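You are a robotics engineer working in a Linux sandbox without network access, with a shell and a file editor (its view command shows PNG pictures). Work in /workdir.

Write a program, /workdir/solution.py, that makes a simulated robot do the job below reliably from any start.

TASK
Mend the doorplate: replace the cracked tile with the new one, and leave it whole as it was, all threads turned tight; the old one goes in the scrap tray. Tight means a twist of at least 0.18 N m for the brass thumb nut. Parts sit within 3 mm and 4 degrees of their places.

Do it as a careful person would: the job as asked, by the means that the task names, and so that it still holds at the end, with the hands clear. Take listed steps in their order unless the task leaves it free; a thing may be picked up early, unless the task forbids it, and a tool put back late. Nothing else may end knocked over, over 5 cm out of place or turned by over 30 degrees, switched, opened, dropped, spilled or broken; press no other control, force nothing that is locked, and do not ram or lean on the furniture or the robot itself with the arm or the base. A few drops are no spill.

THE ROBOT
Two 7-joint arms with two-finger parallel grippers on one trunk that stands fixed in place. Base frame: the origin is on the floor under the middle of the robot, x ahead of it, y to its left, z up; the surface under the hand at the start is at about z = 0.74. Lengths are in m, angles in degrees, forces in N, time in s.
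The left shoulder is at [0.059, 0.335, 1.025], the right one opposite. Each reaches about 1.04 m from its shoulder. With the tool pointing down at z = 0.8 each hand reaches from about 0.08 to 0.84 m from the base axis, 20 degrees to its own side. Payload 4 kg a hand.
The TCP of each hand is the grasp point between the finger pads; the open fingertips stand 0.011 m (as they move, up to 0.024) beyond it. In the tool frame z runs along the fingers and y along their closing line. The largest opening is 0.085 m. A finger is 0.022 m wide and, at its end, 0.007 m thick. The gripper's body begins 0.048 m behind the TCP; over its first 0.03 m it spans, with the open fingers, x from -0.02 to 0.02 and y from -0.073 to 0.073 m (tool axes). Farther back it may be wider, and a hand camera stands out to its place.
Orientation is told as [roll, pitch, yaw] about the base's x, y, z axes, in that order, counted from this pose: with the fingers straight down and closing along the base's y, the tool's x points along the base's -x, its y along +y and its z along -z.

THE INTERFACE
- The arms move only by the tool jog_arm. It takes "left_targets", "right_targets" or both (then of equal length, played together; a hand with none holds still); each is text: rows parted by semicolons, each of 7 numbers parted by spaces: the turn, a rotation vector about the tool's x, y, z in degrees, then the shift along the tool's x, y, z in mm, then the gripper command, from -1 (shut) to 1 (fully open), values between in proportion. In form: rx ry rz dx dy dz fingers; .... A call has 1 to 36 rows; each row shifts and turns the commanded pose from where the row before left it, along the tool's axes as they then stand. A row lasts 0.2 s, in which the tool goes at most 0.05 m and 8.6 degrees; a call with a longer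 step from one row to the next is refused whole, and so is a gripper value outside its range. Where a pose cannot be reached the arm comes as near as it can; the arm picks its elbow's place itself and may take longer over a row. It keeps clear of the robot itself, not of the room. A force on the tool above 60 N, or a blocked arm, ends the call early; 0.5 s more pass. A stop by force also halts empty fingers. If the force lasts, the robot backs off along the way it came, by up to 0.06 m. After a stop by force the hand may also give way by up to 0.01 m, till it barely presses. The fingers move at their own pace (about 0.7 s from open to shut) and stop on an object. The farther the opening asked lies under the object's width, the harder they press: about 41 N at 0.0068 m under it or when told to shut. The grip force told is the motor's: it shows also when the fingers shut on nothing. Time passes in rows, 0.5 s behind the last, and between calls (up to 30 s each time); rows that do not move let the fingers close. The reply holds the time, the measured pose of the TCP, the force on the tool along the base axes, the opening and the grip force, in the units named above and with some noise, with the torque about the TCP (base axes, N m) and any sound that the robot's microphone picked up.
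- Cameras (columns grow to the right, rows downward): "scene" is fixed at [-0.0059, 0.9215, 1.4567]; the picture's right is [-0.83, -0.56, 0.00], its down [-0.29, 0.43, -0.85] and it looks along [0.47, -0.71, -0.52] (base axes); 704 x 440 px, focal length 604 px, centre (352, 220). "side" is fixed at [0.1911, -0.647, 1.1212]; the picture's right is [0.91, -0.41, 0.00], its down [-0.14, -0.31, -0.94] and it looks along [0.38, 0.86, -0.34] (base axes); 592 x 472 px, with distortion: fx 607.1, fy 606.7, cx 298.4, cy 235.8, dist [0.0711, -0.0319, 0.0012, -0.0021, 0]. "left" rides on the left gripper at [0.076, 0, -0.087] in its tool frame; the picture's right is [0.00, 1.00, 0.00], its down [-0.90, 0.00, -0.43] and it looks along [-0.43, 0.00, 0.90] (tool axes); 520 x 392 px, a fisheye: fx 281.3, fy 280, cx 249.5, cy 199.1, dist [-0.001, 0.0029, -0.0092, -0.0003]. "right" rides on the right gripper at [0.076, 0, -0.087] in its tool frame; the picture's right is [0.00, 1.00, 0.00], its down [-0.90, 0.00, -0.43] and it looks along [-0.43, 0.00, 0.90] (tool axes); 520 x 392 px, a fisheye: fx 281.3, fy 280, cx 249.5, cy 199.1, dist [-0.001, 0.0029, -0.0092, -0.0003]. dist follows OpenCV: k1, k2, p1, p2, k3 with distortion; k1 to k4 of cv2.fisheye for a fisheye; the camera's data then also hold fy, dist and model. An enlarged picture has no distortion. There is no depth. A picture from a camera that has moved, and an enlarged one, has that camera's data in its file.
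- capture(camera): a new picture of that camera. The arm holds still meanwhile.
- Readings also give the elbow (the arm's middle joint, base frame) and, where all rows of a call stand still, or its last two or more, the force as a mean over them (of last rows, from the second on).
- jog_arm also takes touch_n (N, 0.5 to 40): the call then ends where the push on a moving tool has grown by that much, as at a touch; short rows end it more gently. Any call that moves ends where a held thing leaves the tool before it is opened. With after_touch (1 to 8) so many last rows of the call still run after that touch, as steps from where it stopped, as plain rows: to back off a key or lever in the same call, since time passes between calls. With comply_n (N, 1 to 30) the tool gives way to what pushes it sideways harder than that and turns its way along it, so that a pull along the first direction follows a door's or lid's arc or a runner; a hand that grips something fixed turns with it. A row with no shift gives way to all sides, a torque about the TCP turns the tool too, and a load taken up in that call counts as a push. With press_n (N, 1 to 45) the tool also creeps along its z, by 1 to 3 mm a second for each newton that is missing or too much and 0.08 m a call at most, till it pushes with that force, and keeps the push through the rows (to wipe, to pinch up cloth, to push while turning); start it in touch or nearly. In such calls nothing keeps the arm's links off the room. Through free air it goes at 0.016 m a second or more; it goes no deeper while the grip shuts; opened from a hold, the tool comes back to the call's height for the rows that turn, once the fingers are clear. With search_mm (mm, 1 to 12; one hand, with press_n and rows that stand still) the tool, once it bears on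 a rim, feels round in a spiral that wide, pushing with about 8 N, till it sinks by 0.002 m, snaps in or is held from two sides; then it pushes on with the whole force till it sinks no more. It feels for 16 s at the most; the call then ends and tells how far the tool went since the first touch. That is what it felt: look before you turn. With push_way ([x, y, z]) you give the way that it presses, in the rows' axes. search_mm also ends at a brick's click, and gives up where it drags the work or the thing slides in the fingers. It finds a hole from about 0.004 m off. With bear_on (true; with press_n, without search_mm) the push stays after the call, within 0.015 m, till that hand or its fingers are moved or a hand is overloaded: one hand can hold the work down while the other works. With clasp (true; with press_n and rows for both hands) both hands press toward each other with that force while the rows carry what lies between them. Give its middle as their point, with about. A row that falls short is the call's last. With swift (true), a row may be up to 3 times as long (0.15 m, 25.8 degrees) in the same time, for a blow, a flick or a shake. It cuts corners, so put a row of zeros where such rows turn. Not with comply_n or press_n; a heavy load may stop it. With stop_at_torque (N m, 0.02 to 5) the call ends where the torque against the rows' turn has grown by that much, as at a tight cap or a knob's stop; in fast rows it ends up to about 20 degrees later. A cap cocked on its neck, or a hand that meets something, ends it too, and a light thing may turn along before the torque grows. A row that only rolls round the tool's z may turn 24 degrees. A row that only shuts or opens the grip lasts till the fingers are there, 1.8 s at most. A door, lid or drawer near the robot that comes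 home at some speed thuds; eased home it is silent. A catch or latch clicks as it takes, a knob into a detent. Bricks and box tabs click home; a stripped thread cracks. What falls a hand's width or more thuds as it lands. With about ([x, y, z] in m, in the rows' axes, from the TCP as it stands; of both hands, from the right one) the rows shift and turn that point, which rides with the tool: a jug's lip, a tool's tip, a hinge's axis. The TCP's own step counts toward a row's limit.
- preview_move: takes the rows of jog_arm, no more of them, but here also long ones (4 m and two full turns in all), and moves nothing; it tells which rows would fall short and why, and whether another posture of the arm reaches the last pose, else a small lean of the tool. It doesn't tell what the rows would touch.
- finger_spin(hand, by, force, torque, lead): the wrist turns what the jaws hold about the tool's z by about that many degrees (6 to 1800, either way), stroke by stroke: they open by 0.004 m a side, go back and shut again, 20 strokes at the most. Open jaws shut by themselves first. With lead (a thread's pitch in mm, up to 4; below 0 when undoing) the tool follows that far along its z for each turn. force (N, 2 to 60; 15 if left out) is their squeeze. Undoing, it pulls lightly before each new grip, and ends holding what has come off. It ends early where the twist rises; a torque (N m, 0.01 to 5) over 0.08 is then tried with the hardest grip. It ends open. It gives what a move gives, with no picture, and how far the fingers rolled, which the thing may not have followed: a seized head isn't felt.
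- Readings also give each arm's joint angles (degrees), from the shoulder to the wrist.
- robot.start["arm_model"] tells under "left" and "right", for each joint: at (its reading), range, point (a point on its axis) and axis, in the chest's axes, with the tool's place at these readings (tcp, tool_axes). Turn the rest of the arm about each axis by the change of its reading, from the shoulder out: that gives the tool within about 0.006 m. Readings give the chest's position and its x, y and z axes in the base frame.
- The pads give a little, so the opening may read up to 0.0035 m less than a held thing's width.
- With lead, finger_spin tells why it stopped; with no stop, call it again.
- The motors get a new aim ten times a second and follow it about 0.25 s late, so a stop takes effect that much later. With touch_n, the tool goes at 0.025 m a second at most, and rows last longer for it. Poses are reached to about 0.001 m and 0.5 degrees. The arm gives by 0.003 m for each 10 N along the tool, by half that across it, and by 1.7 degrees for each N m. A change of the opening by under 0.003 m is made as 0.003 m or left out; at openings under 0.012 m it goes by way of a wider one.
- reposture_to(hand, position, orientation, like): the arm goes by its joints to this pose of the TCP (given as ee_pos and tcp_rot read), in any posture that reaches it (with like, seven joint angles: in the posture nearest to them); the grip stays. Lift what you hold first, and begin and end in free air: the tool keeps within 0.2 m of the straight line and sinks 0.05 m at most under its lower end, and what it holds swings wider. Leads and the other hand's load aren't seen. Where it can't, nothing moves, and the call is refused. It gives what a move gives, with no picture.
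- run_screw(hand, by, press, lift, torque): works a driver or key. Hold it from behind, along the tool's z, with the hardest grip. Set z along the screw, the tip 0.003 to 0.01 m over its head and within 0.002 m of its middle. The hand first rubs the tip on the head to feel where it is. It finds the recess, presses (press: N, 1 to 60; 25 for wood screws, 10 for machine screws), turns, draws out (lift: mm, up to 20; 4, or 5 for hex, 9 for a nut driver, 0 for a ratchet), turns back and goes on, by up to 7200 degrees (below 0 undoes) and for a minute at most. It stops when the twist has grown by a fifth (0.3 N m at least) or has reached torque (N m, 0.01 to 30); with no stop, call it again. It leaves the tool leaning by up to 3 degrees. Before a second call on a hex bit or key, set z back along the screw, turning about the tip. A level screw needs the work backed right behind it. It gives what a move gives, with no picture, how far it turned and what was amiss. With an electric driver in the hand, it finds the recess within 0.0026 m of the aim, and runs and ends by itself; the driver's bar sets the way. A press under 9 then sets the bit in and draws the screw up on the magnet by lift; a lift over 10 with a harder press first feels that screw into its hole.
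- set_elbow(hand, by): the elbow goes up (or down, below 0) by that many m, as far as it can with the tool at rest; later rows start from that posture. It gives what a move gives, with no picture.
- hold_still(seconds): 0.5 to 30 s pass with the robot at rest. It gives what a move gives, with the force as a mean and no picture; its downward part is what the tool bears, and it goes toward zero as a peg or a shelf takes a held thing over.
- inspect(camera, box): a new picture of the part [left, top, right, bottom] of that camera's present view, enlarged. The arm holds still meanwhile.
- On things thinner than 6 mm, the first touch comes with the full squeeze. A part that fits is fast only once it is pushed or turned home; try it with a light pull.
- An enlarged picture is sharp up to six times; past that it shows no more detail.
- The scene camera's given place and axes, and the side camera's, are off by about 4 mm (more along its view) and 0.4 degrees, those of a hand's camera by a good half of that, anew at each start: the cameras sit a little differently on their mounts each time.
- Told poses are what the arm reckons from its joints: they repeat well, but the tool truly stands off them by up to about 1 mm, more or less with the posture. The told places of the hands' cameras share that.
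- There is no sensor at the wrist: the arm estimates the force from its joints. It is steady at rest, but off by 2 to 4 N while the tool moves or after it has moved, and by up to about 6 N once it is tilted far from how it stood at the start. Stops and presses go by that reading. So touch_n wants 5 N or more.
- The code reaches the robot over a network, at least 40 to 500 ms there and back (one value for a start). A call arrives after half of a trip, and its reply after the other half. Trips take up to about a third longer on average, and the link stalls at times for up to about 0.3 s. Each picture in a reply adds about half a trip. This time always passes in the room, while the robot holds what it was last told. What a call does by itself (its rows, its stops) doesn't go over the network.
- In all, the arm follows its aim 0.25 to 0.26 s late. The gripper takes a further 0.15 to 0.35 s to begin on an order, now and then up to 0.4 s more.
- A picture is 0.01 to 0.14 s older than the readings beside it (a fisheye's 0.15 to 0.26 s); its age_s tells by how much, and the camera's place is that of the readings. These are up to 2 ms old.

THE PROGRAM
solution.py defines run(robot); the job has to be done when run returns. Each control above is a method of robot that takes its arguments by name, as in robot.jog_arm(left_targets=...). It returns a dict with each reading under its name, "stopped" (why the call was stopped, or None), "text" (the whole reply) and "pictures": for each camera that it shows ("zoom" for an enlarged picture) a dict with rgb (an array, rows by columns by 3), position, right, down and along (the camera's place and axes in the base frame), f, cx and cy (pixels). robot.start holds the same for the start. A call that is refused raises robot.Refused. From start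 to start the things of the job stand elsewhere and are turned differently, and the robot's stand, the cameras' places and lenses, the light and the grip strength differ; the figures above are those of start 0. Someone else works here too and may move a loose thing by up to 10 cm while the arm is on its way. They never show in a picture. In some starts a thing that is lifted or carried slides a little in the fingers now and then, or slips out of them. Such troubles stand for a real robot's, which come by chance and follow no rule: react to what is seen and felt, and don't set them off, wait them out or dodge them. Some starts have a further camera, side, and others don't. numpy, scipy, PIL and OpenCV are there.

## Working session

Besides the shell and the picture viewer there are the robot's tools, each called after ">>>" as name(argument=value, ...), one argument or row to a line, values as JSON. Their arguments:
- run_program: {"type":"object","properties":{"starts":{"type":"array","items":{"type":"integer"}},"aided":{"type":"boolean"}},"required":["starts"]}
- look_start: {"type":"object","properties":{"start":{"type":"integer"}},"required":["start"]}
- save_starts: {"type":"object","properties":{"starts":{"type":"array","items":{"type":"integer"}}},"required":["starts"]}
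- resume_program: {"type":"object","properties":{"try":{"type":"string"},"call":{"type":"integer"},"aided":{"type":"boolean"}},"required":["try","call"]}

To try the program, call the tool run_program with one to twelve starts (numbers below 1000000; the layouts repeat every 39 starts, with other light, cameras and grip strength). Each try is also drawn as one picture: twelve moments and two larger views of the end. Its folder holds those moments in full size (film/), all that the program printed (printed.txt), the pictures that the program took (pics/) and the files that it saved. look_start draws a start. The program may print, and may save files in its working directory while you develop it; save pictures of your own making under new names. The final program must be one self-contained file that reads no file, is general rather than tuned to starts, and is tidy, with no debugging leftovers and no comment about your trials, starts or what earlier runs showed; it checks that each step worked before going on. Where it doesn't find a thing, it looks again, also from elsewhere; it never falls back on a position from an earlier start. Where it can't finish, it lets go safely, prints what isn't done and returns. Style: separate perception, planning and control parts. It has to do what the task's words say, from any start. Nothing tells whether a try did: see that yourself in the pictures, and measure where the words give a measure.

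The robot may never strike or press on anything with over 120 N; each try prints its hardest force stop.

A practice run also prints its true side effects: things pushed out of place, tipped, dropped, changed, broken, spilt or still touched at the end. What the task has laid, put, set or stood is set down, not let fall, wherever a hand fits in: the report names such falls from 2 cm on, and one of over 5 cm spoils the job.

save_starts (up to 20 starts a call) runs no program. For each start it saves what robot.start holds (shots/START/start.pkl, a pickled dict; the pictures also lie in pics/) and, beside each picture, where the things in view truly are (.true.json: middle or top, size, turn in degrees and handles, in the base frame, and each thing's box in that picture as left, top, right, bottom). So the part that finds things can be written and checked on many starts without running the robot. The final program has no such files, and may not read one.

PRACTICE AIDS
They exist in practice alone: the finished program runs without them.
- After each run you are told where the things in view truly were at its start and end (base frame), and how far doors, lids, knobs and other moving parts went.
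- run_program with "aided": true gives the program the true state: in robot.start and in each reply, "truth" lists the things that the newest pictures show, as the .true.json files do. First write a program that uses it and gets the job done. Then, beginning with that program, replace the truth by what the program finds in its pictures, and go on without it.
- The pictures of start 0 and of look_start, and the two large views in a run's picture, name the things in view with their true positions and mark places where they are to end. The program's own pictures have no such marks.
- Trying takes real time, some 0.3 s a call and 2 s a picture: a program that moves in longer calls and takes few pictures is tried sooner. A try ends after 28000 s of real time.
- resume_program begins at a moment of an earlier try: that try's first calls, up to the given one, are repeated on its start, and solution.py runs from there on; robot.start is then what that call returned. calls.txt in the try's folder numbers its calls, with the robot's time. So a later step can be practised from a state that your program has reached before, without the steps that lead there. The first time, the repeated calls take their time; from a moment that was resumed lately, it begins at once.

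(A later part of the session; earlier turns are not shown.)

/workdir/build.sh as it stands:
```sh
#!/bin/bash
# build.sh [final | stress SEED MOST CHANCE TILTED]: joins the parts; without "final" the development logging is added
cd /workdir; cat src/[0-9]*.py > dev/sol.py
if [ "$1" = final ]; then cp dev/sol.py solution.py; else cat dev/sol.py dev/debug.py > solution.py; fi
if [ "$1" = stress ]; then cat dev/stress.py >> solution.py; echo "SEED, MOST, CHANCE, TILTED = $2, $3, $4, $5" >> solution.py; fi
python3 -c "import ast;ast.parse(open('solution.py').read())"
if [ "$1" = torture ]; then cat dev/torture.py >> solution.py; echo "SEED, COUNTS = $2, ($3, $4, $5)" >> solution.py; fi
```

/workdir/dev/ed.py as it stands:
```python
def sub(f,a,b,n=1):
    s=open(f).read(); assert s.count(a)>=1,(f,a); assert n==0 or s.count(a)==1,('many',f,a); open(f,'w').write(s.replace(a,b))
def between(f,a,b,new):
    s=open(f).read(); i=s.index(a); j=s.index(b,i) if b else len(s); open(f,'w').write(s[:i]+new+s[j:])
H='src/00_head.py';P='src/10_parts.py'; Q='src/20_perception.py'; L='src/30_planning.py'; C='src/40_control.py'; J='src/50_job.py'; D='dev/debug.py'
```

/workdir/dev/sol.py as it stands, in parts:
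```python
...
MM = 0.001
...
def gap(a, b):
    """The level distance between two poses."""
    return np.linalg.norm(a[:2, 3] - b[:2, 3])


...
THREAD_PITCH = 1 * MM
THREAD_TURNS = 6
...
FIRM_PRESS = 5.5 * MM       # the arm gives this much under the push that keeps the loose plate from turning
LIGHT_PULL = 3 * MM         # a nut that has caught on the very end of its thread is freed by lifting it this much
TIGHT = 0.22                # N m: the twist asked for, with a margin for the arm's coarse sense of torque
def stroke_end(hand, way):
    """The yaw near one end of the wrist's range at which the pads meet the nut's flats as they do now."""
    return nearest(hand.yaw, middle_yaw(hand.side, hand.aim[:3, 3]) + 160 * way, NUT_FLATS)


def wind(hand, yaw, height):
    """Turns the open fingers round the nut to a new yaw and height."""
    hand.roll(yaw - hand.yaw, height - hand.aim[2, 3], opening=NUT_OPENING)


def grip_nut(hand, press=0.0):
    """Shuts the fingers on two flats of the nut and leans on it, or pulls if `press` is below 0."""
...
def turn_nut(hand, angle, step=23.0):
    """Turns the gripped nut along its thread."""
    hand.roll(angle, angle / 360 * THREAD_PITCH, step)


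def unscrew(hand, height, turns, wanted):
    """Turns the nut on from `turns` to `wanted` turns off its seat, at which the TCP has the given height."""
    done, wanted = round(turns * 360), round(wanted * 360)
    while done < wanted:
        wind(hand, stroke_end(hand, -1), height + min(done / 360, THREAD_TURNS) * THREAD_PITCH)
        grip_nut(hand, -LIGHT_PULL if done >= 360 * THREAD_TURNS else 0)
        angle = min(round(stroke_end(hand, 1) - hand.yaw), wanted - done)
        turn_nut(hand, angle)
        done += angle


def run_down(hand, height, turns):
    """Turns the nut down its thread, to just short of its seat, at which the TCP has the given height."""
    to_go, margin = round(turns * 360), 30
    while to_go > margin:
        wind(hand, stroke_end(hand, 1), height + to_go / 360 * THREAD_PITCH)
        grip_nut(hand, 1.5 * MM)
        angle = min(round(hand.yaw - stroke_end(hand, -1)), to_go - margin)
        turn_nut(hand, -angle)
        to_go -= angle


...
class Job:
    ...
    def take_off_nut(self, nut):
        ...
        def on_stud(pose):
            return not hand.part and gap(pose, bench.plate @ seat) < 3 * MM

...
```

```bash
cd /workdir; for s in 17 5 8; do echo "--- $s"; grep -v "fit collar\|fit left thumb\|fit right thumb\|match \|fit digit\|turn 315\|MEASURE" runs/037_start$s/log.txt | cut -c1-135 | awk '/FORCED DROP on stud/{n=9} n>0{print; n--}'; done; grep "==" runs/037_start17/log.txt | cut -c1-110
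```

```text
--- 17
 213.4 c89 FORCED DROP on stud left thumb nut [605.3 104.4 796.8] y-81.1 t[0.1 0. ]
 238.4 c109   TRI 0.94 from mid [614.6 101.6 771.1] low 758.9 up[-4.4 -0.1  9. ] foot y-81.1 t[  0.4 -25.8]
 238.4 c109   see left thumb nut mid [604.6 103.9 786.6] low 779.1 up[ 0.  0. 10.] foot y-81.1 t[-0.  0.]   TRUTH brass t err [-0.4 -0.
 238.4 c109   RECOVERED from: the left thumb nut was dropped for practice
 249.2 c111   feel right short -0.7 xy[ 0.5 -0.4] F[ 0.2 -0.4  0.2] w35.2 j[  38   68   -4   35    3   77 -121]
 262.0 c117   turn 270 yaw -14 w24.0 z812.2 F[ 0.4 -1.7 -1.1] T0.21 j7 115
 262.7 c118   shut left thumb nut w24.0 f39 [604.7 103.9 812.2] y-14.5 t[-0.2 -0. ]
 265.9 c121   parking mid [529.4 159.1 746.9] low 739.4 up[ 0.  0. 10.] foot y-29.0 t[-0.  0.] hand [529.4 159.1 769.5] y-29.0 t[-0.  0
 268.8 c124   hold [ -0.5  -0.3 -31.1] y0.0 t[-0.1  0.3]
 427.6 c192 FORCED DROP on stud right thumb nut [518.3 -56.4 797.5] y-65.5 t[ 0.  -0.3]
 471.5 c227   TRI 0.88 from mid [518.4 -57.2 787.1] low 779.1 up[-0.2  0.3 10. ] foot y-65.5 t[-1.5 -1.3]
 471.5 c227   see right thumb nut mid [518.  -57.  786.3] low 778.8 up[ 0.  0. 10.] foot y-65.5 t[-0.  0.]   TRUTH brass t err [ 0.  -1
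 471.5 c227   RECOVERED from: the right thumb nut was dropped for practice
 479.1 c229   feel right short -0.4 xy[-0.1 -0.8] F[-0.4 -0.1  1.2] w35.2 j[ 54  50  41  88 -37  56 -91]
 490.5 c235   turn 270 yaw -21 w24.0 z813.3 F[-1.1  0.9  1.4] T0.11 j7 88
 491.3 c236   shut right thumb nut w24.0 f35 [518.5 -57.7 812.4] y-21.7 t[-0.  -0.1]
 493.7 c239       fit doorplate 0.91 [557.8  24.2 739.8] y-116.1 t[0.1 0.4] d[-2.9  0.6  0.3]
 493.7 c239   parking mid [433.4 -20.9 746.9] low 739.4 up[ 0.  0. 10.] foot y-36.7 t[-0.  0.] hand [433.4 -20.9 769.5] y-36.7 t[-0.  0
--- 5
 196.9 c83 FORCED DROP on stud left thumb nut [583.8 -33.1 797.3] y-61.6 t[0.1 0.2]
 220.5 c103   TRI 0.85 from mid [583.1 -30.1 787.5] low 779.6 up[ 0.4 -0.1 10. ] foot y-61.6 t[0.7 2. ]
 220.5 c103   see left thumb nut mid [582.9 -30.8 787.1] low 779.6 up[ 0.  0. 10.] foot y-61.6 t[-0.  0.]   TRUTH brass t err [-0.1  0.
 220.5 c103   RECOVERED from: the left thumb nut was dropped for practice
 228.6 c105   feel right short -0.6 xy[ 0.6 -0.3] F[-3.3  0.9  2.4] w35.2 j[  26   53   -8   69    7   59 -124]
 241.0 c111   turn 270 yaw -22 w25.5 z812.4 F[-1.8  1.4  0. ] T-0.01 j7 93
 241.8 c112   shut left thumb nut w25.5 f42 [582.4 -30.7 812.4] y-22.5 t[0.2 0.1]
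 244.2 c115       fit doorplate 0.89 [ 548.7 -115.2  739.4] y-112.1 t[ 0.1 -0.4] d[ 1.7  1.  -0.5]
 244.2 c115   parking mid [487.7 -20.4 747.4] low 739.9 up[ 0.  0. 10.] foot y-37.5 t[-0.  0.] hand [487.7 -20.4 770. ] y-37.5 t[-0.  0
 445.7 c217 FORCED DROP on stud right thumb nut [ 515.2 -198.2  796.4] y-105.3 t[-0.1  0.1]
 469.0 c236   TRI 0.88 from mid [ 518.2 -185.5  761.7] low 751.1 up[0.5 2.7 9.6] foot y-105.3 t[-15.6   2.6]
 469.0 c236   see right thumb nut mid [ 515.7 -197.9  786.7] low 779.2 up[ 0.  0. 10.] foot y-105.3 t[-0.  0.]   TRUTH brass t err [0.7
 469.0 c236   RECOVERED from: the right thumb nut was dropped for practice
 478.9 c238   feel right short -0.2 xy[-1.   0.9] F[-2.7 -0.3  2.1] w35.2 j[  4  41 -19  99  18  44 106]
 499.1 c248   turn 270 yaw -20 w24.0 z812.6 F[-2.1  1.2 -2. ] T0.07 j7 113
 499.9 c249   shut right thumb nut w24.0 f42 [ 515.2 -197.2  811.6] y-19.9 t[0.1 0.4]
 502.4 c252       fit doorplate 0.94 [ 545.9 -110.8  740.2] y-109.9 t[-0.  -0.1] d[-1.9 -1.4  0.2]
 502.4 c252   parking mid [ 427.7 -164.4  747.4] low 739.9 up[ 0.  0. 10.] foot y-49.9 t[-0.  0.] hand [ 427.7 -164.4  770. ] y-49.9 t[
--- 8
 195.3 c89 FORCED DROP on stud left thumb nut [570.7  89.3 797.3] y-84.5 t[-0.1 -0.3]
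 219.1 c109   TRI 0.74 from mid [579.3  87.7 772.6] low 761.2 up[-3.3 -1.1  9.4] foot y-84.5 t[  6.7 -19.3]
 219.1 c109   see left thumb nut mid [570.9  89.1 787.1] low 779.6 up[ 0.  0. 10.] foot y-84.5 t[-0.  0.]   TRUTH brass t err [-0.1  0.
 219.1 c109   RECOVERED from: the left thumb nut was dropped for practice
 229.5 c111   feel right short -0.5 xy[-0.2  0.4] F[ 0.9 -0.1 -0.8] w35.3 j[  39   61   -1   50    1   69 -121]
 241.9 c117   turn 270 yaw -13 w25.2 z812.4 F[-0.4  0.7 -0.3] T-0.01 j7 106
 242.7 c118   shut left thumb nut w25.2 f32 [571.4  88.6 812.2] y-13.6 t[-0.1  0.2]
 245.1 c121       fit doorplate 0.83 [568.4  -2.  740.1] y-91.6 t[ 0.1 -0.1] d[ 0.5 -0.5 -0. ]
 245.1 c121       fit doorplate 0.83 [568.4  -2.  740.1] y-91.6 t[ 0.1 -0.1] d[ 0.5  2.  -0. ]
 392.7 c185 FORCED DROP on stud right thumb nut [566.6 -92.7 796.7] y-84.6 t[ 0.  -0.2]
 415.6 c205   TRI 0.81 from mid [566.5 -90.2 780.7] low 773.2 up[-0. -0. 10.] foot y-84.6 t[ 0. -0.]
 415.6 c205   see right thumb nut mid [567.1 -93.1 786.6] low 779.1 up[ 0.  0. 10.] foot y-84.6 t[-0.  0.]   TRUTH brass t err [ 1.1 -0
 415.6 c205   RECOVERED from: the right thumb nut was dropped for practice
 426.1 c207   feel right short -0.2 xy[-0.1  0.6] F[ 0.   0.6 -0.3] w35.3 j[ 10  51 -29  79  27  56 101]
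 440.4 c213   turn 270 yaw -12 w24.1 z813.4 F[ 0.   0.7 -0.9] T0.03 j7 104
 441.1 c214   shut right thumb nut w24.1 f27 [566.9 -92.7 813.1] y-11.7 t[ 0.1 -0. ]
 443.5 c217       fit doorplate 0.95 [567.2  -1.1 740.3] y-90.8 t[-0.   0.6] d[-2.3  0.7  0.2]
 443.5 c217   parking mid [472.  -85.5 747.6] low 740.1 up[ 0.  0. 10.] foot y-41.7 t[-0.  0.] hand [472.  -85.5 770.2] y-41.7 t[-0.  0
   0.0 c0 == finding the things None
  10.8 c16 == measuring the doorplate [540.9  40.9 740. ] y46.1 t[-0.  0.]
  67.9 c40 == taking off the left thumb nut [541.4  39.1 739.4] y-133.9 t[-0.  0.]
 279.3 c131 == taking off the right thumb nut [541.8  39.  739.4] y-133.9 t[-0.  0.]
 506.4 c249 == taking off the frame [560.8  23.7 739.4] y-117.5 t[-0.  0.]
 535.1 c271 == putting the cracked tile in the scrap tray [558.4  23.2 739.4] y-116.1 t[-0.  0.]
 592.6 c310 == fitting the new tile [557.8  23.8 739.4] y-116.6 t[-0.  0.]
 631.4 c334 == fitting the frame [558.4  23.2 739.4] y-116.1 t[-0.  0.]
 657.0 c355 == fitting the left thumb nut [558.5  23.3 739.4] y-116.1 t[-0.  0.]
 790.7 c412 == fitting the right thumb nut [557.8  22.5 739.4] y-116.2 t[-0.  0.]
 915.6 c469 == tightening the left thumb nut [557.9  22.3 739.4] y-116.6 t[-0.  0.]
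 942.6 c491 == tightening the right thumb nut [558.5  21.7 739.4] y-117.2 t[-0.  0.]
 969.0 c513 == leaving the doorplate where it lay [558.8  22.  739.4] y-116.7 t[-0.  0.]
```

```bash
cd /workdir; cat > /tmp/e.py <<'E'
import sys; sys.path.insert(0,'dev')
from ed import *
between(C,'def unscrew(','def run_down(','''def unscrew(hand, height, turns, wanted):
    """Turns the nut on from `turns` to `wanted` turns off its seat, at which the TCP has the given height.

    Past the end of the thread it pulls and goes slowly, since a nut that hangs there would take the plate along.
    """
    done, wanted = round(turns * 360), round(wanted * 360)
    while done < wanted:
        past_end = done >= 360 * THREAD_TURNS
        wind(hand, stroke_end(hand, -1), height + min(done / 360, THREAD_TURNS) * THREAD_PITCH)
        grip_nut(hand, -LIGHT_PULL if past_end else 0)
        angle = min(round(stroke_end(hand, 1) - hand.yaw), wanted - done)
        turn_nut(hand, angle, 8 if past_end else 23)
        done += angle


''')
sub(C,"LIGHT_PULL = 3 * MM         # a nut that has caught on the very end of its thread is freed by lifting it this much","LIGHT_PULL = 3 * MM         # lifting a nut this much frees it from the end of its thread")
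sub(J,"gap(pose, bench.plate @ seat) < 3 * MM","gap(pose, bench.plate @ seat) < 6 * MM")
E
python3 /tmp/e.py; awk 'length>120' src/*.py; ./build.sh torture 3 3 2 3; cp -r src src_037
```

```text
(no output)
```

>>> run_program(
  starts=[17,1,18,24],
  aided=true,
)

```text
start 17: the program ran to its end; ended at 1021 s after 622 calls; force stops 0; side effects: none; picture: runs/038_start17/film.png
truly, at the start (base frame, m): doorplate back middle [0.542, 0.039, 0.762], turned -134.0 degrees; new tile middle [0.624, -0.214, 0.754], turned 76.0 degrees; number five tile middle [0.576, 0.075, 0.758], turned -134.0 degrees; number three tile middle [0.508, 0.004, 0.758], turned -134.0 degrees; tile frame middle [0.542, 0.039, 0.769], turned -134.0 degrees; brass thumb nut middle [0.605, 0.105, 0.78], turned -134.0 degrees; brass thumb nut middle [0.478, -0.026, 0.78], turned -134.0 degrees; cracked tile middle [0.542, 0.039, 0.758], turned -134.0 degrees; scrap tray top [0.667, 0.311, 0.744], turned -81.0 degrees; tile board middle [0.673, -0.297, 0.748], turned -90.0 degrees; scrap tray middle [0.667, 0.311, 0.752], turned -81.0 degrees; doorplate leaflet middle [0.857, 0.077, 0.873], turned -86.0 degrees
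truly, at the end (base frame, m): doorplate back middle [0.539, 0.038, 0.762], turned -133.0 degrees; new tile middle [0.615, -0.046, 0.746], turned -61.0 degrees; number five tile middle [0.573, 0.074, 0.758], turned -133.0 degrees; number three tile middle [0.505, 0.003, 0.758], turned -133.0 degrees; tile frame middle [0.458, 0.184, 0.744], turned -108.0 degrees; brass thumb nut middle [0.53, 0.159, 0.747], turned 131.0 degrees; brass thumb nut middle [0.409, 0.04, 0.747], turned 167.0 degrees; cracked tile middle [0.662, 0.312, 0.75], turned -82.0 degrees; scrap tray top [0.664, 0.31, 0.744], turned -80.0 degrees; green plaque middle [0.221, -0.7, 0.957], turned -180.0 degrees; scrap tray middle [0.664, 0.31, 0.752], turned -80.0 degrees; tile board middle [0.673, -0.297, 0.748], turned -90.0 degrees
The doorplate is mended.
sim 1021 s, real 1321 s, tucks 1

start 1: the program ran to its end; ended at 1243 s after 680 calls; force stops 0; side effects: none; picture: runs/038_start1/film.png
truly, at the start (base frame, m): doorplate back middle [0.711, -0.111, 0.762], turned -27.0 degrees; new tile middle [0.934, -0.142, 0.754], turned 155.0 degrees; number five tile middle [0.668, -0.089, 0.758], turned -27.0 degrees; number three tile middle [0.755, -0.134, 0.758], turned -27.0 degrees; tile frame middle [0.711, -0.111, 0.769], turned -27.0 degrees; brass thumb nut middle [0.63, -0.07, 0.78], turned -27.0 degrees; brass thumb nut middle [0.792, -0.153, 0.78], turned -27.0 degrees; cracked tile middle [0.711, -0.111, 0.758], turned -27.0 degrees; scrap tray top [0.601, 0.183, 0.744], turned -45.0 degrees; scrap tray middle [0.601, 0.183, 0.752], turned -45.0 degrees
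truly, at the end (base frame, m): doorplate back middle [0.638, -0.135, 0.762], turned -26.0 degrees; new tile middle [0.628, -0.243, 0.746], turned -25.0 degrees; number five tile middle [0.595, -0.113, 0.758], turned -26.0 degrees; number three tile middle [0.683, -0.157, 0.758], turned -26.0 degrees; tile frame middle [0.639, -0.015, 0.744], turned -28.0 degrees; brass thumb nut middle [0.471, -0.027, 0.747], turned 168.0 degrees; brass thumb nut middle [0.699, -0.268, 0.747], turned -87.0 degrees; cracked tile middle [0.603, 0.182, 0.75], turned -26.0 degrees; scrap tray top [0.601, 0.183, 0.744], turned -45.0 degrees; scrap tray middle [0.601, 0.183, 0.752], turned -45.0 degrees
The doorplate is mended.
sim 1242 s, real 1518 s, tucks 2

start 18: the program ran to its end; ended at 1686 s after 851 calls; force stops 0; side effects: none; picture: runs/038_start18/film.png
truly, at the start (base frame, m): doorplate back middle [0.579, -0.13, 0.762], turned -96.0 degrees; new tile middle [0.564, -0.358, 0.752], turned -139.0 degrees; number five tile middle [0.584, -0.081, 0.758], turned -96.0 degrees; number three tile middle [0.574, -0.179, 0.758], turned -96.0 degrees; tile frame middle [0.579, -0.13, 0.769], turned -96.0 degrees; brass thumb nut middle [0.589, -0.04, 0.78], turned -96.0 degrees; brass thumb nut middle [0.569, -0.221, 0.78], turned -96.0 degrees; cracked tile middle [0.579, -0.13, 0.758], turned -96.0 degrees; scrap tray top [0.648, 0.133, 0.744], turned -104.0 degrees; scrap tray middle [0.648, 0.133, 0.752], turned -104.0 degrees; tile board middle [0.673, -0.447, 0.748], turned -90.0 degrees; doorplate leaflet middle [0.893, -0.049, 0.873], turned -80.0 degrees
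truly, at the end (base frame, m): doorplate back middle [0.577, -0.131, 0.762], turned -93.0 degrees; new tile middle [0.688, -0.167, 0.746], turned 106.0 degrees; number five tile middle [0.58, -0.081, 0.758], turned -93.0 degrees; number three tile middle [0.574, -0.18, 0.758], turned -93.0 degrees; tile frame middle [0.435, -0.011, 0.744], turned -104.0 degrees; brass thumb nut middle [0.496, -0.07, 0.747], turned -117.0 degrees; brass thumb nut middle [0.483, -0.203, 0.747], turned -156.0 degrees; cracked tile middle [0.648, 0.132, 0.75], turned -93.0 degrees; scrap tray top [0.648, 0.133, 0.744], turned -104.0 degrees
The doorplate is mended.
sim 1686 s, real 2047 s, tucks 27

start 24: the program ran to its end; ended at 1700 s after 867 calls; force stops 0; side effects: none; picture: runs/038_start24/film.png
truly, at the start (base frame, m): doorplate back middle [0.722, -0.082, 0.762], turned -50.0 degrees; new tile middle [0.902, -0.196, 0.754], turned 121.0 degrees; number five tile middle [0.69, -0.045, 0.758], turned -50.0 degrees; number three tile middle [0.753, -0.12, 0.758], turned -50.0 degrees; tile frame middle [0.722, -0.082, 0.769], turned -50.0 degrees; brass thumb nut middle [0.664, -0.012, 0.78], turned -50.0 degrees; brass thumb nut middle [0.78, -0.152, 0.78], turned -50.0 degrees; cracked tile middle [0.722, -0.082, 0.758], turned -50.0 degrees; scrap tray top [0.592, 0.181, 0.744], turned -17.0 degrees; scrap tray middle [0.592, 0.181, 0.752], turned -17.0 degrees
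truly, at the end (base frame, m): doorplate back middle [0.661, -0.106, 0.762], turned -48.0 degrees; new tile middle [0.567, -0.155, 0.746], turned -58.0 degrees; number five tile middle [0.629, -0.07, 0.758], turned -48.0 degrees; number three tile middle [0.694, -0.143, 0.758], turned -49.0 degrees; tile frame middle [0.459, 0.001, 0.744], turned -91.0 degrees; brass thumb nut middle [0.53, -0.095, 0.747], turned 72.0 degrees; brass thumb nut middle [0.637, -0.214, 0.747], turned -156.0 degrees; cracked tile middle [0.592, 0.18, 0.75], turned -49.0 degrees; scrap tray top [0.592, 0.181, 0.744], turned -17.0 degrees; scrap tray middle [0.592, 0.181, 0.752], turned -17.0 degrees
The doorplate is mended.
sim 1700 s, real 2059 s, tucks 4
```

```bash
cd /workdir; ./build.sh; python3 -m pyflakes dev/sol.py 2>&1 | head
```

```text
python3.13: No module named pyflakes
```

>>> run_program(
  starts=[100,101,102,103,104,105,106,107,108,109,110,111],
)

```text
start 100: the program ran to its end; ended at 1005 s after 448 calls; force stops 0; side effects: none; picture: runs/039_start100/film.png
truly, at the start (base frame, m): doorplate back middle [0.547, -0.023, 0.762], turned -89.0 degrees; new tile middle [0.475, -0.301, 0.752], turned 89.0 degrees; number five tile middle [0.547, 0.026, 0.758], turned -89.0 degrees; number three tile middle [0.548, -0.072, 0.758], turned -89.0 degrees; tile frame middle [0.547, -0.023, 0.769], turned -89.0 degrees; brass thumb nut middle [0.546, 0.068, 0.78], turned -89.0 degrees; brass thumb nut middle [0.549, -0.114, 0.78], turned -89.0 degrees; cracked tile middle [0.547, -0.023, 0.758], turned -89.0 degrees; scrap tray top [0.546, 0.263, 0.744], turned -106.0 degrees; tile board middle [0.584, -0.371, 0.748], turned -90.0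 degrees; scrap tray middle [0.546, 0.263, 0.752], turned -106.0 degrees; doorplate leaflet middle [0.771, 0.036, 0.873], turned -99.0 degrees
truly, at the end (base frame, m): doorplate back middle [0.546, -0.023, 0.762], turned -89.0 degrees; new tile middle [0.546, -0.024, 0.758], turned -89.0 degrees; number five tile middle [0.545, 0.026, 0.758], turned -89.0 degrees; number three tile middle [0.548, -0.073, 0.758], turned -89.0 degrees; tile frame middle [0.546, -0.024, 0.769], turned -89.0 degrees; brass thumb nut middle [0.544, 0.068, 0.78], turned -142.0 degrees; brass thumb nut middle [0.548, -0.114, 0.78], turned -95.0 degrees; cracked tile middle [0.545, 0.263, 0.75], turned -87.0 degrees; scrap tray top [0.546, 0.263, 0.744], turned -106.0 degrees; scrap tray middle [0.546, 0.263, 0.752], turned -106.0 degrees; tile board middle [0.584, -0.371, 0.748], turned -90.0 degrees
The left thumb nut is tightened with 0.36 N m.
The right thumb nut is tightened with 0.37 N m.
The doorplate is mended.
sim 1005 s, real 1499 s, tucks 1

start 101: the program ran to its end; ended at 1006 s after 510 calls; force stops 0; side effects: none; picture: runs/039_start101/film.png
truly, at the start (base frame, m): doorplate back middle [0.457, -0.154, 0.762], turned -129.0 degrees; new tile middle [0.487, -0.454, 0.754], turned 131.0 degrees; number five tile middle [0.488, -0.117, 0.758], turned -129.0 degrees; number three tile middle [0.426, -0.192, 0.758], turned -129.0 degrees; tile frame middle [0.457, -0.154, 0.769], turned -129.0 degrees; brass thumb nut middle [0.515, -0.084, 0.78], turned -129.0 degrees; brass thumb nut middle [0.399, -0.225, 0.78], turned -129.0 degrees; cracked tile middle [0.457, -0.154, 0.758], turned -129.0 degrees; scrap tray top [0.551,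 0.091, 0.744], turned -81.0 degrees; tile board middle [0.579, -0.51, 0.748], turned -96.0 degrees; scrap tray middle [0.551, 0.091, 0.752], turned -81.0 degrees; doorplate leaflet middle [0.776, -0.115, 0.873], turned -100.0 degrees
truly, at the end (base frame, m): doorplate back middle [0.458, -0.154, 0.762], turned -130.0 degrees; new tile middle [0.458, -0.154, 0.758], turned -130.0 degrees; number five tile middle [0.489, -0.116, 0.758], turned -130.0 degrees; number three tile middle [0.426, -0.192, 0.758], turned -130.0 degrees; tile frame middle [0.457, -0.155, 0.769], turned -130.0 degrees; brass thumb nut middle [0.516, -0.084, 0.78], turned 138.0 degrees; brass thumb nut middle [0.4, -0.224, 0.78], turned -177.0 degrees; cracked tile middle [0.549, 0.09, 0.75], turned -126.0 degrees; scrap tray top [0.551, 0.091, 0.744], turned -81.0 degrees; tile board middle [0.579, -0.51, 0.748], turned -96.0 degrees; scrap tray middle [0.551, 0.091, 0.752], turned -81.0 degrees
The left thumb nut is tightened with 0.37 N m.
The right thumb nut is tightened with 0.47 N m.
The doorplate is mended.
sim 1006 s, real 1561 s, tucks 24

start 102: the program ran to its end; ended at 1386 s after 704 calls; force stops 0; side effects: none; picture: runs/039_start102/film.png
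truly, at the start (base frame, m): doorplate back middle [0.722, -0.082, 0.762], turned -50.0 degrees; new tile middle [0.902, -0.196, 0.754], turned 121.0 degrees; number five tile middle [0.69, -0.045, 0.758], turned -50.0 degrees; number three tile middle [0.753, -0.12, 0.758], turned -50.0 degrees; tile frame middle [0.722, -0.082, 0.769], turned -50.0 degrees; brass thumb nut middle [0.664, -0.012, 0.78], turned -50.0 degrees; brass thumb nut middle [0.78, -0.152, 0.78], turned -50.0 degrees; cracked tile middle [0.722, -0.082, 0.758], turned -50.0 degrees; scrap tray top [0.592, 0.181, 0.744], turned -17.0 degrees; scrap tray middle [0.592, 0.181, 0.752], turned -17.0 degrees
truly, at the end (base frame, m): doorplate back middle [0.721, -0.083, 0.762], turned -50.0 degrees; new tile middle [0.721, -0.083, 0.758], turned -50.0 degrees; number five tile middle [0.689, -0.046, 0.758], turned -50.0 degrees; number three tile middle [0.752, -0.121, 0.758], turned -50.0 degrees; tile frame middle [0.721, -0.083, 0.769], turned -50.0 degrees; brass thumb nut middle [0.662, -0.014, 0.78], turned 127.0 degrees; brass thumb nut middle [0.779, -0.153, 0.78], turned 154.0 degrees; cracked tile middle [0.591, 0.18, 0.75], turned -50.0 degrees; scrap tray top [0.592, 0.181, 0.744], turned -17.0 degrees; scrap tray middle [0.592, 0.181, 0.752], turned -17.0 degrees
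Trying again, because the new tile slipped out of the fingers.
Trying again, because the right thumb nut slipped out of the fingers.
Trying again, because the fingers met something on their way down to the right thumb nut.
The left thumb nut is tightened with 0.30 N m.
The right thumb nut is tightened with 0.27 N m.
The doorplate is mended.
sim 1385 s, real 1935 s, tucks 1

start 103: the program ran to its end; ended at 1078 s after 493 calls; force stops 0; side effects: none; picture: runs/039_start103/film.png
truly, at the start (base frame, m): doorplate back middle [0.653, -0.106, 0.762], turned -45.0 degrees; new tile middle [0.963, -0.231, 0.754], turned 143.0 degrees; number five tile middle [0.619, -0.072, 0.758], turned -45.0 degrees; number three tile middle [0.688, -0.141, 0.758], turned -45.0 degrees; tile frame middle [0.653, -0.106, 0.769], turned -45.0 degrees; brass thumb nut middle [0.589, -0.042, 0.78], turned -45.0 degrees; brass thumb nut middle [0.718, -0.171, 0.78], turned -45.0 degrees; cracked tile middle [0.653, -0.106, 0.758], turned -45.0 degrees; scrap tray top [0.596, 0.161, 0.744], turned -49.0 degrees; scrap tray middle [0.596, 0.161, 0.752], turned -49.0 degrees
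truly, at the end (base frame, m): doorplate back middle [0.653, -0.108, 0.762], turned -45.0 degrees; new tile middle [0.653, -0.108, 0.758], turned -45.0 degrees; number five tile middle [0.618, -0.073, 0.758], turned -45.0 degrees; number three tile middle [0.688, -0.142, 0.758], turned -45.0 degrees; tile frame middle [0.653, -0.108, 0.769], turned -45.0 degrees; brass thumb nut middle [0.589, -0.043, 0.78], turned 133.0 degrees; brass thumb nut middle [0.718, -0.172, 0.78], turned 179.0 degrees; cracked tile middle [0.597, 0.16, 0.75], turned -44.0 degrees; scrap tray top [0.596, 0.161, 0.744], turned -49.0 degrees; scrap tray middle [0.596, 0.161, 0.752], turned -49.0 degrees
The left thumb nut is tightened with 0.36 N m.
The right thumb nut is tightened with 0.40 N m.
The doorplate is mended.
sim 1078 s, real 1568 s, tucks 1

start 104: the program ran to its end; ended at 892 s after 466 calls; force stops 0; side effects: none; picture: runs/039_start104/film.png
truly, at the start (base frame, m): doorplate back middle [0.586, -0.005, 0.762], turned -97.0 degrees; new tile middle [0.628, -0.295, 0.754], turned -172.0 degrees; number five tile middle [0.592, 0.044, 0.758], turned -97.0 degrees; number three tile middle [0.58, -0.053, 0.758], turned -97.0 degrees; tile frame middle [0.586, -0.005, 0.769], turned -97.0 degrees; brass thumb nut middle [0.597, 0.086, 0.78], turned -97.0 degrees; brass thumb nut middle [0.575, -0.095, 0.78], turned -97.0 degrees; cracked tile middle [0.586, -0.005, 0.758], turned -97.0 degrees; scrap tray top [0.586, 0.275, 0.744], turned -75.0 degrees; scrap tray middle [0.586, 0.275, 0.752], turned -75.0 degrees; tile board middle [0.633, -0.351, 0.748], turned -89.0 degrees; doorplate leaflet middle [0.847, 0.047, 0.873], turned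 -98.0 degrees
truly, at the end (base frame, m): doorplate back middle [0.586, -0.005, 0.762], turned -98.0 degrees; new tile middle [0.586, -0.004, 0.758], turned -98.0 degrees; number five tile middle [0.592, 0.044, 0.758], turned -98.0 degrees; number three tile middle [0.579, -0.053, 0.758], turned -97.0 degrees; tile frame middle [0.586, -0.004, 0.769], turned -97.0 degrees; brass thumb nut middle [0.598, 0.085, 0.78], turned -144.0 degrees; brass thumb nut middle [0.574, -0.095, 0.78], turned -145.0 degrees; cracked tile middle [0.586, 0.273, 0.75], turned -96.0 degrees; scrap tray top [0.586, 0.275, 0.744], turned -75.0 degrees; scrap tray middle [0.586, 0.275, 0.752], turned -75.0 degrees; tile board middle [0.633, -0.351, 0.748], turned -89.0 degrees; green plaque middle [0.171, -0.75, 0.957], turned -180.0 degrees
Trying again, because the left thumb nut slipped out of the fingers.
The left thumb nut is tightened with 0.35 N m.
The right thumb nut is tightened with 0.45 N m.
The doorplate is mended.
sim 892 s, real 1395 s, tucks 1

start 105: the program ran to its end; ended at 1055 s after 547 calls; force stops 0; side effects: none; picture: runs/039_start105/film.png
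truly, at the start (base frame, m): doorplate back middle [0.653, -0.107, 0.762], turned -57.0 degrees; new tile middle [0.942, -0.209, 0.754], turned -118.0 degrees; number five tile middle [0.626, -0.066, 0.758], turned -57.0 degrees; number three tile middle [0.68, -0.148, 0.758], turned -57.0 degrees; tile frame middle [0.653, -0.107, 0.769], turned -57.0 degrees; brass thumb nut middle [0.604, -0.03, 0.78], turned -57.0 degrees; brass thumb nut middle [0.703, -0.183, 0.78], turned -57.0 degrees; cracked tile middle [0.653, -0.107, 0.758], turned -57.0 degrees; scrap tray top [0.594, 0.188, 0.744], turned -26.0 degrees; scrap tray middle [0.594, 0.188, 0.752], turned -26.0 degrees
truly, at the end (base frame, m): doorplate back middle [0.654, -0.107, 0.762], turned -57.0 degrees; new tile middle [0.653, -0.107, 0.758], turned -57.0 degrees; number five tile middle [0.627, -0.065, 0.758], turned -57.0 degrees; number three tile middle [0.68, -0.148, 0.758], turned -57.0 degrees; tile frame middle [0.653, -0.107, 0.769], turned -57.0 degrees; brass thumb nut middle [0.604, -0.031, 0.78], turned 121.0 degrees; brass thumb nut middle [0.704, -0.183, 0.78], turned 166.0 degrees; cracked tile middle [0.595, 0.187, 0.75], turned -54.0 degrees; scrap tray top [0.594, 0.188, 0.744], turned -26.0 degrees; scrap tray middle [0.594, 0.188, 0.752], turned -26.0 degrees
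The left thumb nut is tightened with 0.39 N m.
The right thumb nut is tightened with 0.43 N m.
The doorplate is mended.
sim 1055 s, real 1621 s, tucks 28

start 106: the program ran to its end; ended at 885 s after 459 calls; force stops 0; side effects: none; picture: runs/039_start106/film.png
truly, at the start (base frame, m): doorplate back middle [0.558, -0.091, 0.762], turned -89.0 degrees; new tile middle [0.485, -0.338, 0.753], turned -119.0 degrees; number five tile middle [0.558, -0.042, 0.758], turned -89.0 degrees; number three tile middle [0.558, -0.14, 0.758], turned -89.0 degrees; tile frame middle [0.558, -0.091, 0.769], turned -89.0 degrees; brass thumb nut middle [0.557, 0.0, 0.78], turned -89.0 degrees; brass thumb nut middle [0.559, -0.182, 0.78], turned -89.0 degrees; cracked tile middle [0.558, -0.091, 0.758], turned -89.0 degrees; scrap tray top [0.56, 0.189, 0.744], turned -81.0 degrees; scrap tray middle [0.56, 0.189, 0.752], turned -81.0 degrees; doorplate leaflet middle [0.758, -0.023, 0.873], turned -85.0 degrees; tile board middle [0.577, -0.411, 0.748], turned -100.0 degrees
truly, at the end (base frame, m): doorplate back middle [0.557, -0.091, 0.762], turned -89.0 degrees; new tile middle [0.557, -0.091, 0.758], turned -89.0 degrees; number five tile middle [0.557, -0.042, 0.758], turned -89.0 degrees; number three tile middle [0.558, -0.141, 0.758], turned -89.0 degrees; tile frame middle [0.558, -0.091, 0.769], turned -89.0 degrees; brass thumb nut middle [0.556, 0.0, 0.78], turned -136.0 degrees; brass thumb nut middle [0.559, -0.182, 0.78], turned -91.0 degrees; cracked tile middle [0.56, 0.188, 0.75], turned -87.0 degrees; scrap tray top [0.56, 0.189, 0.744], turned -81.0 degrees; tile board middle [0.577, -0.411, 0.748], turned -100.0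 degrees; scrap tray middle [0.56, 0.189, 0.752], turned -81.0 degrees
The left thumb nut is tightened with 0.32 N m.
The right thumb nut is tightened with 0.35 N m.
The doorplate is mended.
sim 885 s, real 1387 s, tucks 2

start 107: the program ran to its end; ended at 804 s after 417 calls; force stops 0; side effects: none; picture: runs/039_start107/film.png
truly, at the start (base frame, m): doorplate back middle [0.484, -0.007, 0.762], turned -101.0 degrees; new tile middle [0.499, -0.287, 0.754], turned -1.0 degrees; number five tile middle [0.493, 0.041, 0.758], turned -101.0 degrees; number three tile middle [0.474, -0.055, 0.758], turned -101.0 degrees; tile frame middle [0.484, -0.007, 0.769], turned -101.0 degrees; brass thumb nut middle [0.501, 0.082, 0.78], turned -101.0 degrees; brass thumb nut middle [0.466, -0.096, 0.78], turned -101.0 degrees; cracked tile middle [0.484, -0.007, 0.758], turned -101.0 degrees; scrap tray top [0.545, 0.26, 0.744], turned -91.0 degrees; scrap tray middle [0.545, 0.26, 0.752], turned -91.0 degrees; tile board middle [0.579, -0.352, 0.748], turned -87.0 degrees; doorplate leaflet middle [0.743, 0.041, 0.873], turned -83.0 degrees
truly, at the end (base frame, m): doorplate back middle [0.482, -0.007, 0.762], turned -100.0 degrees; new tile middle [0.482, -0.007, 0.758], turned -100.0 degrees; number five tile middle [0.491, 0.042, 0.758], turned -100.0 degrees; number three tile middle [0.474, -0.056, 0.758], turned -100.0 degrees; tile frame middle [0.482, -0.007, 0.769], turned -100.0 degrees; brass thumb nut middle [0.498, 0.082, 0.78], turned -147.0 degrees; brass thumb nut middle [0.467, -0.097, 0.78], turned -147.0 degrees; cracked tile middle [0.544, 0.26, 0.75], turned -99.0 degrees; scrap tray top [0.545, 0.26,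 0.744], turned -91.0 degrees; scrap tray middle [0.545, 0.26, 0.752], turned -91.0 degrees; tile board middle [0.579, -0.352, 0.748], turned -87.0 degrees
The left thumb nut is tightened with 0.42 N m.
The right thumb nut is tightened with 0.44 N m.
The doorplate is mended.
sim 804 s, real 1320 s, tucks 2

start 108: the program ran to its end; ended at 1183 s after 603 calls; force stops 0; side effects: none; picture: runs/039_start108/film.png
truly, at the start (base frame, m): doorplate back middle [0.693, -0.151, 0.762], turned -45.0 degrees; new tile middle [0.917, -0.163, 0.754], turned 103.0 degrees; number five tile middle [0.658, -0.116, 0.758], turned -45.0 degrees; number three tile middle [0.728, -0.185, 0.758], turned -45.0 degrees; tile frame middle [0.693, -0.151, 0.769], turned -45.0 degrees; brass thumb nut middle [0.629, -0.087, 0.78], turned -45.0 degrees; brass thumb nut middle [0.758, -0.215, 0.78], turned -45.0 degrees; cracked tile middle [0.693, -0.151, 0.758], turned -45.0 degrees; scrap tray top [0.594, 0.202, 0.744], turned -47.0 degrees; scrap tray middle [0.594, 0.202, 0.752], turned -47.0 degrees
truly, at the end (base frame, m): doorplate back middle [0.692, -0.151, 0.762], turned -45.0 degrees; new tile middle [0.692, -0.152, 0.758], turned -45.0 degrees; number five tile middle [0.657, -0.117, 0.758], turned -45.0 degrees; number three tile middle [0.727, -0.186, 0.758], turned -45.0 degrees; tile frame middle [0.693, -0.151, 0.769], turned -45.0 degrees; brass thumb nut middle [0.628, -0.087, 0.78], turned 178.0 degrees; brass thumb nut middle [0.756, -0.216, 0.78], turned 178.0 degrees; cracked tile middle [0.594, 0.201, 0.75], turned 1.0 degrees; scrap tray top [0.594, 0.202, 0.744], turned -47.0 degrees; scrap tray middle [0.594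, 0.202, 0.752], turned -47.0 degrees
The left thumb nut is tightened with 0.31 N m.
The right thumb nut is tightened with 0.36 N m.
The doorplate is mended.
sim 1183 s, real 1760 s, tucks 30

start 109: the program ran to its end; ended at 1037 s after 531 calls; force stops 0; side effects: none; picture: runs/039_start109/film.png
truly, at the start (base frame, m): doorplate back middle [0.478, -0.167, 0.762], turned -84.0 degrees; new tile middle [0.482, -0.399, 0.753], turned -101.0 degrees; number five tile middle [0.473, -0.118, 0.758], turned -84.0 degrees; number three tile middle [0.483, -0.216, 0.758], turned -84.0 degrees; tile frame middle [0.478, -0.167, 0.769], turned -84.0 degrees; brass thumb nut middle [0.468, -0.077, 0.78], turned -84.0 degrees; brass thumb nut middle [0.487, -0.258, 0.78], turned -84.0 degrees; cracked tile middle [0.478, -0.167, 0.758], turned -84.0 degrees; scrap tray top [0.571, 0.08, 0.744], turned -108.0 degrees; scrap tray middle [0.571, 0.08, 0.752], turned -108.0 degrees; tile board middle [0.559, -0.529, 0.748], turned -102.0 degrees
truly, at the end (base frame, m): doorplate back middle [0.477, -0.167, 0.762], turned -83.0 degrees; new tile middle [0.478, -0.167, 0.758], turned -84.0 degrees; number five tile middle [0.472, -0.118, 0.758], turned -84.0 degrees; number three tile middle [0.483, -0.216, 0.758], turned -83.0 degrees; tile frame middle [0.477, -0.168, 0.769], turned -84.0 degrees; brass thumb nut middle [0.467, -0.077, 0.78], turned -86.0 degrees; brass thumb nut middle [0.487, -0.257, 0.78], turned -86.0 degrees; cracked tile middle [0.57, 0.078, 0.75], turned -82.0 degrees; scrap tray top [0.571, 0.08, 0.744], turned -108.0 degrees; tile board middle [0.559, -0.529, 0.748], turned -102.0 degrees; scrap tray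 middle [0.571, 0.08, 0.752], turned -108.0 degrees
Trying again, because the tile frame slipped out of the fingers.
Trying again, because the fingers met something on their way down to the new tile.
The left thumb nut is tightened with 0.35 N m.
The right thumb nut is tightened with 0.39 N m.
The doorplate is mended.
sim 1037 s, real 1634 s, tucks 42

start 110: the program ran to its end; ended at 1195 s after 568 calls; force stops 0; side effects: none; picture: runs/039_start110/film.png
truly, at the start (base frame, m): doorplate back middle [0.527, -0.092, 0.762], turned -132.0 degrees; new tile middle [0.599, -0.367, 0.754], turned 148.0 degrees; number five tile middle [0.56, -0.056, 0.758], turned -132.0 degrees; number three tile middle [0.494, -0.129, 0.758], turned -132.0 degrees; tile frame middle [0.527, -0.092, 0.769], turned -132.0 degrees; brass thumb nut middle [0.588, -0.025, 0.78], turned -132.0 degrees; brass thumb nut middle [0.465, -0.16, 0.78], turned -132.0 degrees; cracked tile middle [0.527, -0.092, 0.758], turned -132.0 degrees; scrap tray top [0.59, 0.159, 0.744], turned -83.0 degrees; scrap tray middle [0.59, 0.159, 0.752], turned -83.0 degrees; tile board middle [0.623, -0.447, 0.748], turned -90.0 degrees; doorplate leaflet middle [0.814, -0.063, 0.873], turned -79.0 degrees
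truly, at the end (base frame, m): doorplate back middle [0.526, -0.093, 0.762], turned -132.0 degrees; new tile middle [0.526, -0.092, 0.758], turned -132.0 degrees; number five tile middle [0.56, -0.056, 0.758], turned -132.0 degrees; number three tile middle [0.493, -0.129, 0.758], turned -132.0 degrees; tile frame middle [0.527, -0.093, 0.769], turned -132.0 degrees; brass thumb nut middle [0.588, -0.026, 0.78], turned 135.0 degrees; brass thumb nut middle [0.465, -0.16, 0.78], turned 135.0 degrees; cracked tile middle [0.59, 0.159, 0.75], turned -128.0 degrees; scrap tray top [0.59, 0.159, 0.744], turned -83.0 degrees; scrap tray middle [0.59, 0.159, 0.752], turned -83.0 degrees; tile board middle [0.623, -0.447, 0.748], turned -90.0 degrees
Trying again, because the left thumb nut slipped out of the fingers.
Trying again, because the right hand was stopped: stopped in row 1 (right hand): the held thing left the tool; the commanded pose is now the measured one.
The left thumb nut is tightened with 0.36 N m.
The right thumb nut is tightened with 0.37 N m.
The doorplate is mended.
sim 1195 s, real 1753 s, tucks 1

start 111: the program ran to its end; ended at 809 s after 416 calls; force stops 0; side effects: none; picture: runs/039_start111/film.png
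truly, at the start (base frame, m): doorplate back middle [0.53, -0.013, 0.762], turned -95.0 degrees; new tile middle [0.564, -0.255, 0.754], turned 40.0 degrees; number five tile middle [0.534, 0.035, 0.758], turned -95.0 degrees; number three tile middle [0.525, -0.062, 0.758], turned -95.0 degrees; tile frame middle [0.53, -0.013, 0.769], turned -95.0 degrees; brass thumb nut middle [0.538, 0.077, 0.78], turned -95.0 degrees; brass thumb nut middle [0.522, -0.104, 0.78], turned -95.0 degrees; cracked tile middle [0.53, -0.013, 0.758], turned -95.0 degrees; scrap tray top [0.583, 0.247, 0.744], turned -106.0 degrees; tile board middle [0.561, -0.379, 0.748], turned -93.0 degrees; scrap tray middle [0.583, 0.247, 0.752], turned -106.0 degrees; doorplate leaflet middle [0.799, -0.016, 0.873], turned -92.0 degrees
truly, at the end (base frame, m): doorplate back middle [0.53, -0.013, 0.762], turned -96.0 degrees; new tile middle [0.53, -0.013, 0.758], turned -96.0 degrees; number five tile middle [0.535, 0.036, 0.758], turned -96.0 degrees; number three tile middle [0.525, -0.062, 0.758], turned -96.0 degrees; tile frame middle [0.53, -0.013, 0.769], turned -96.0 degrees; brass thumb nut middle [0.54, 0.078, 0.78], turned -146.0 degrees; brass thumb nut middle [0.52, -0.103, 0.78], turned -144.0 degrees; cracked tile middle [0.582, 0.245, 0.75], turned -93.0 degrees; scrap tray top [0.583, 0.247, 0.744], turned -106.0 degrees; tile board middle [0.561, -0.38, 0.748], turned -93.0 degrees; scrap tray middle [0.583, 0.247, 0.752], turned -106.0 degrees; green plaque middle [0.171, -0.75, 0.957], turned -180.0 degrees
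The left thumb nut is tightened with 0.28 N m.
The right thumb nut is tightened with 0.36 N m.
The doorplate is mended.
sim 809 s, real 1376 s, tucks 1
```

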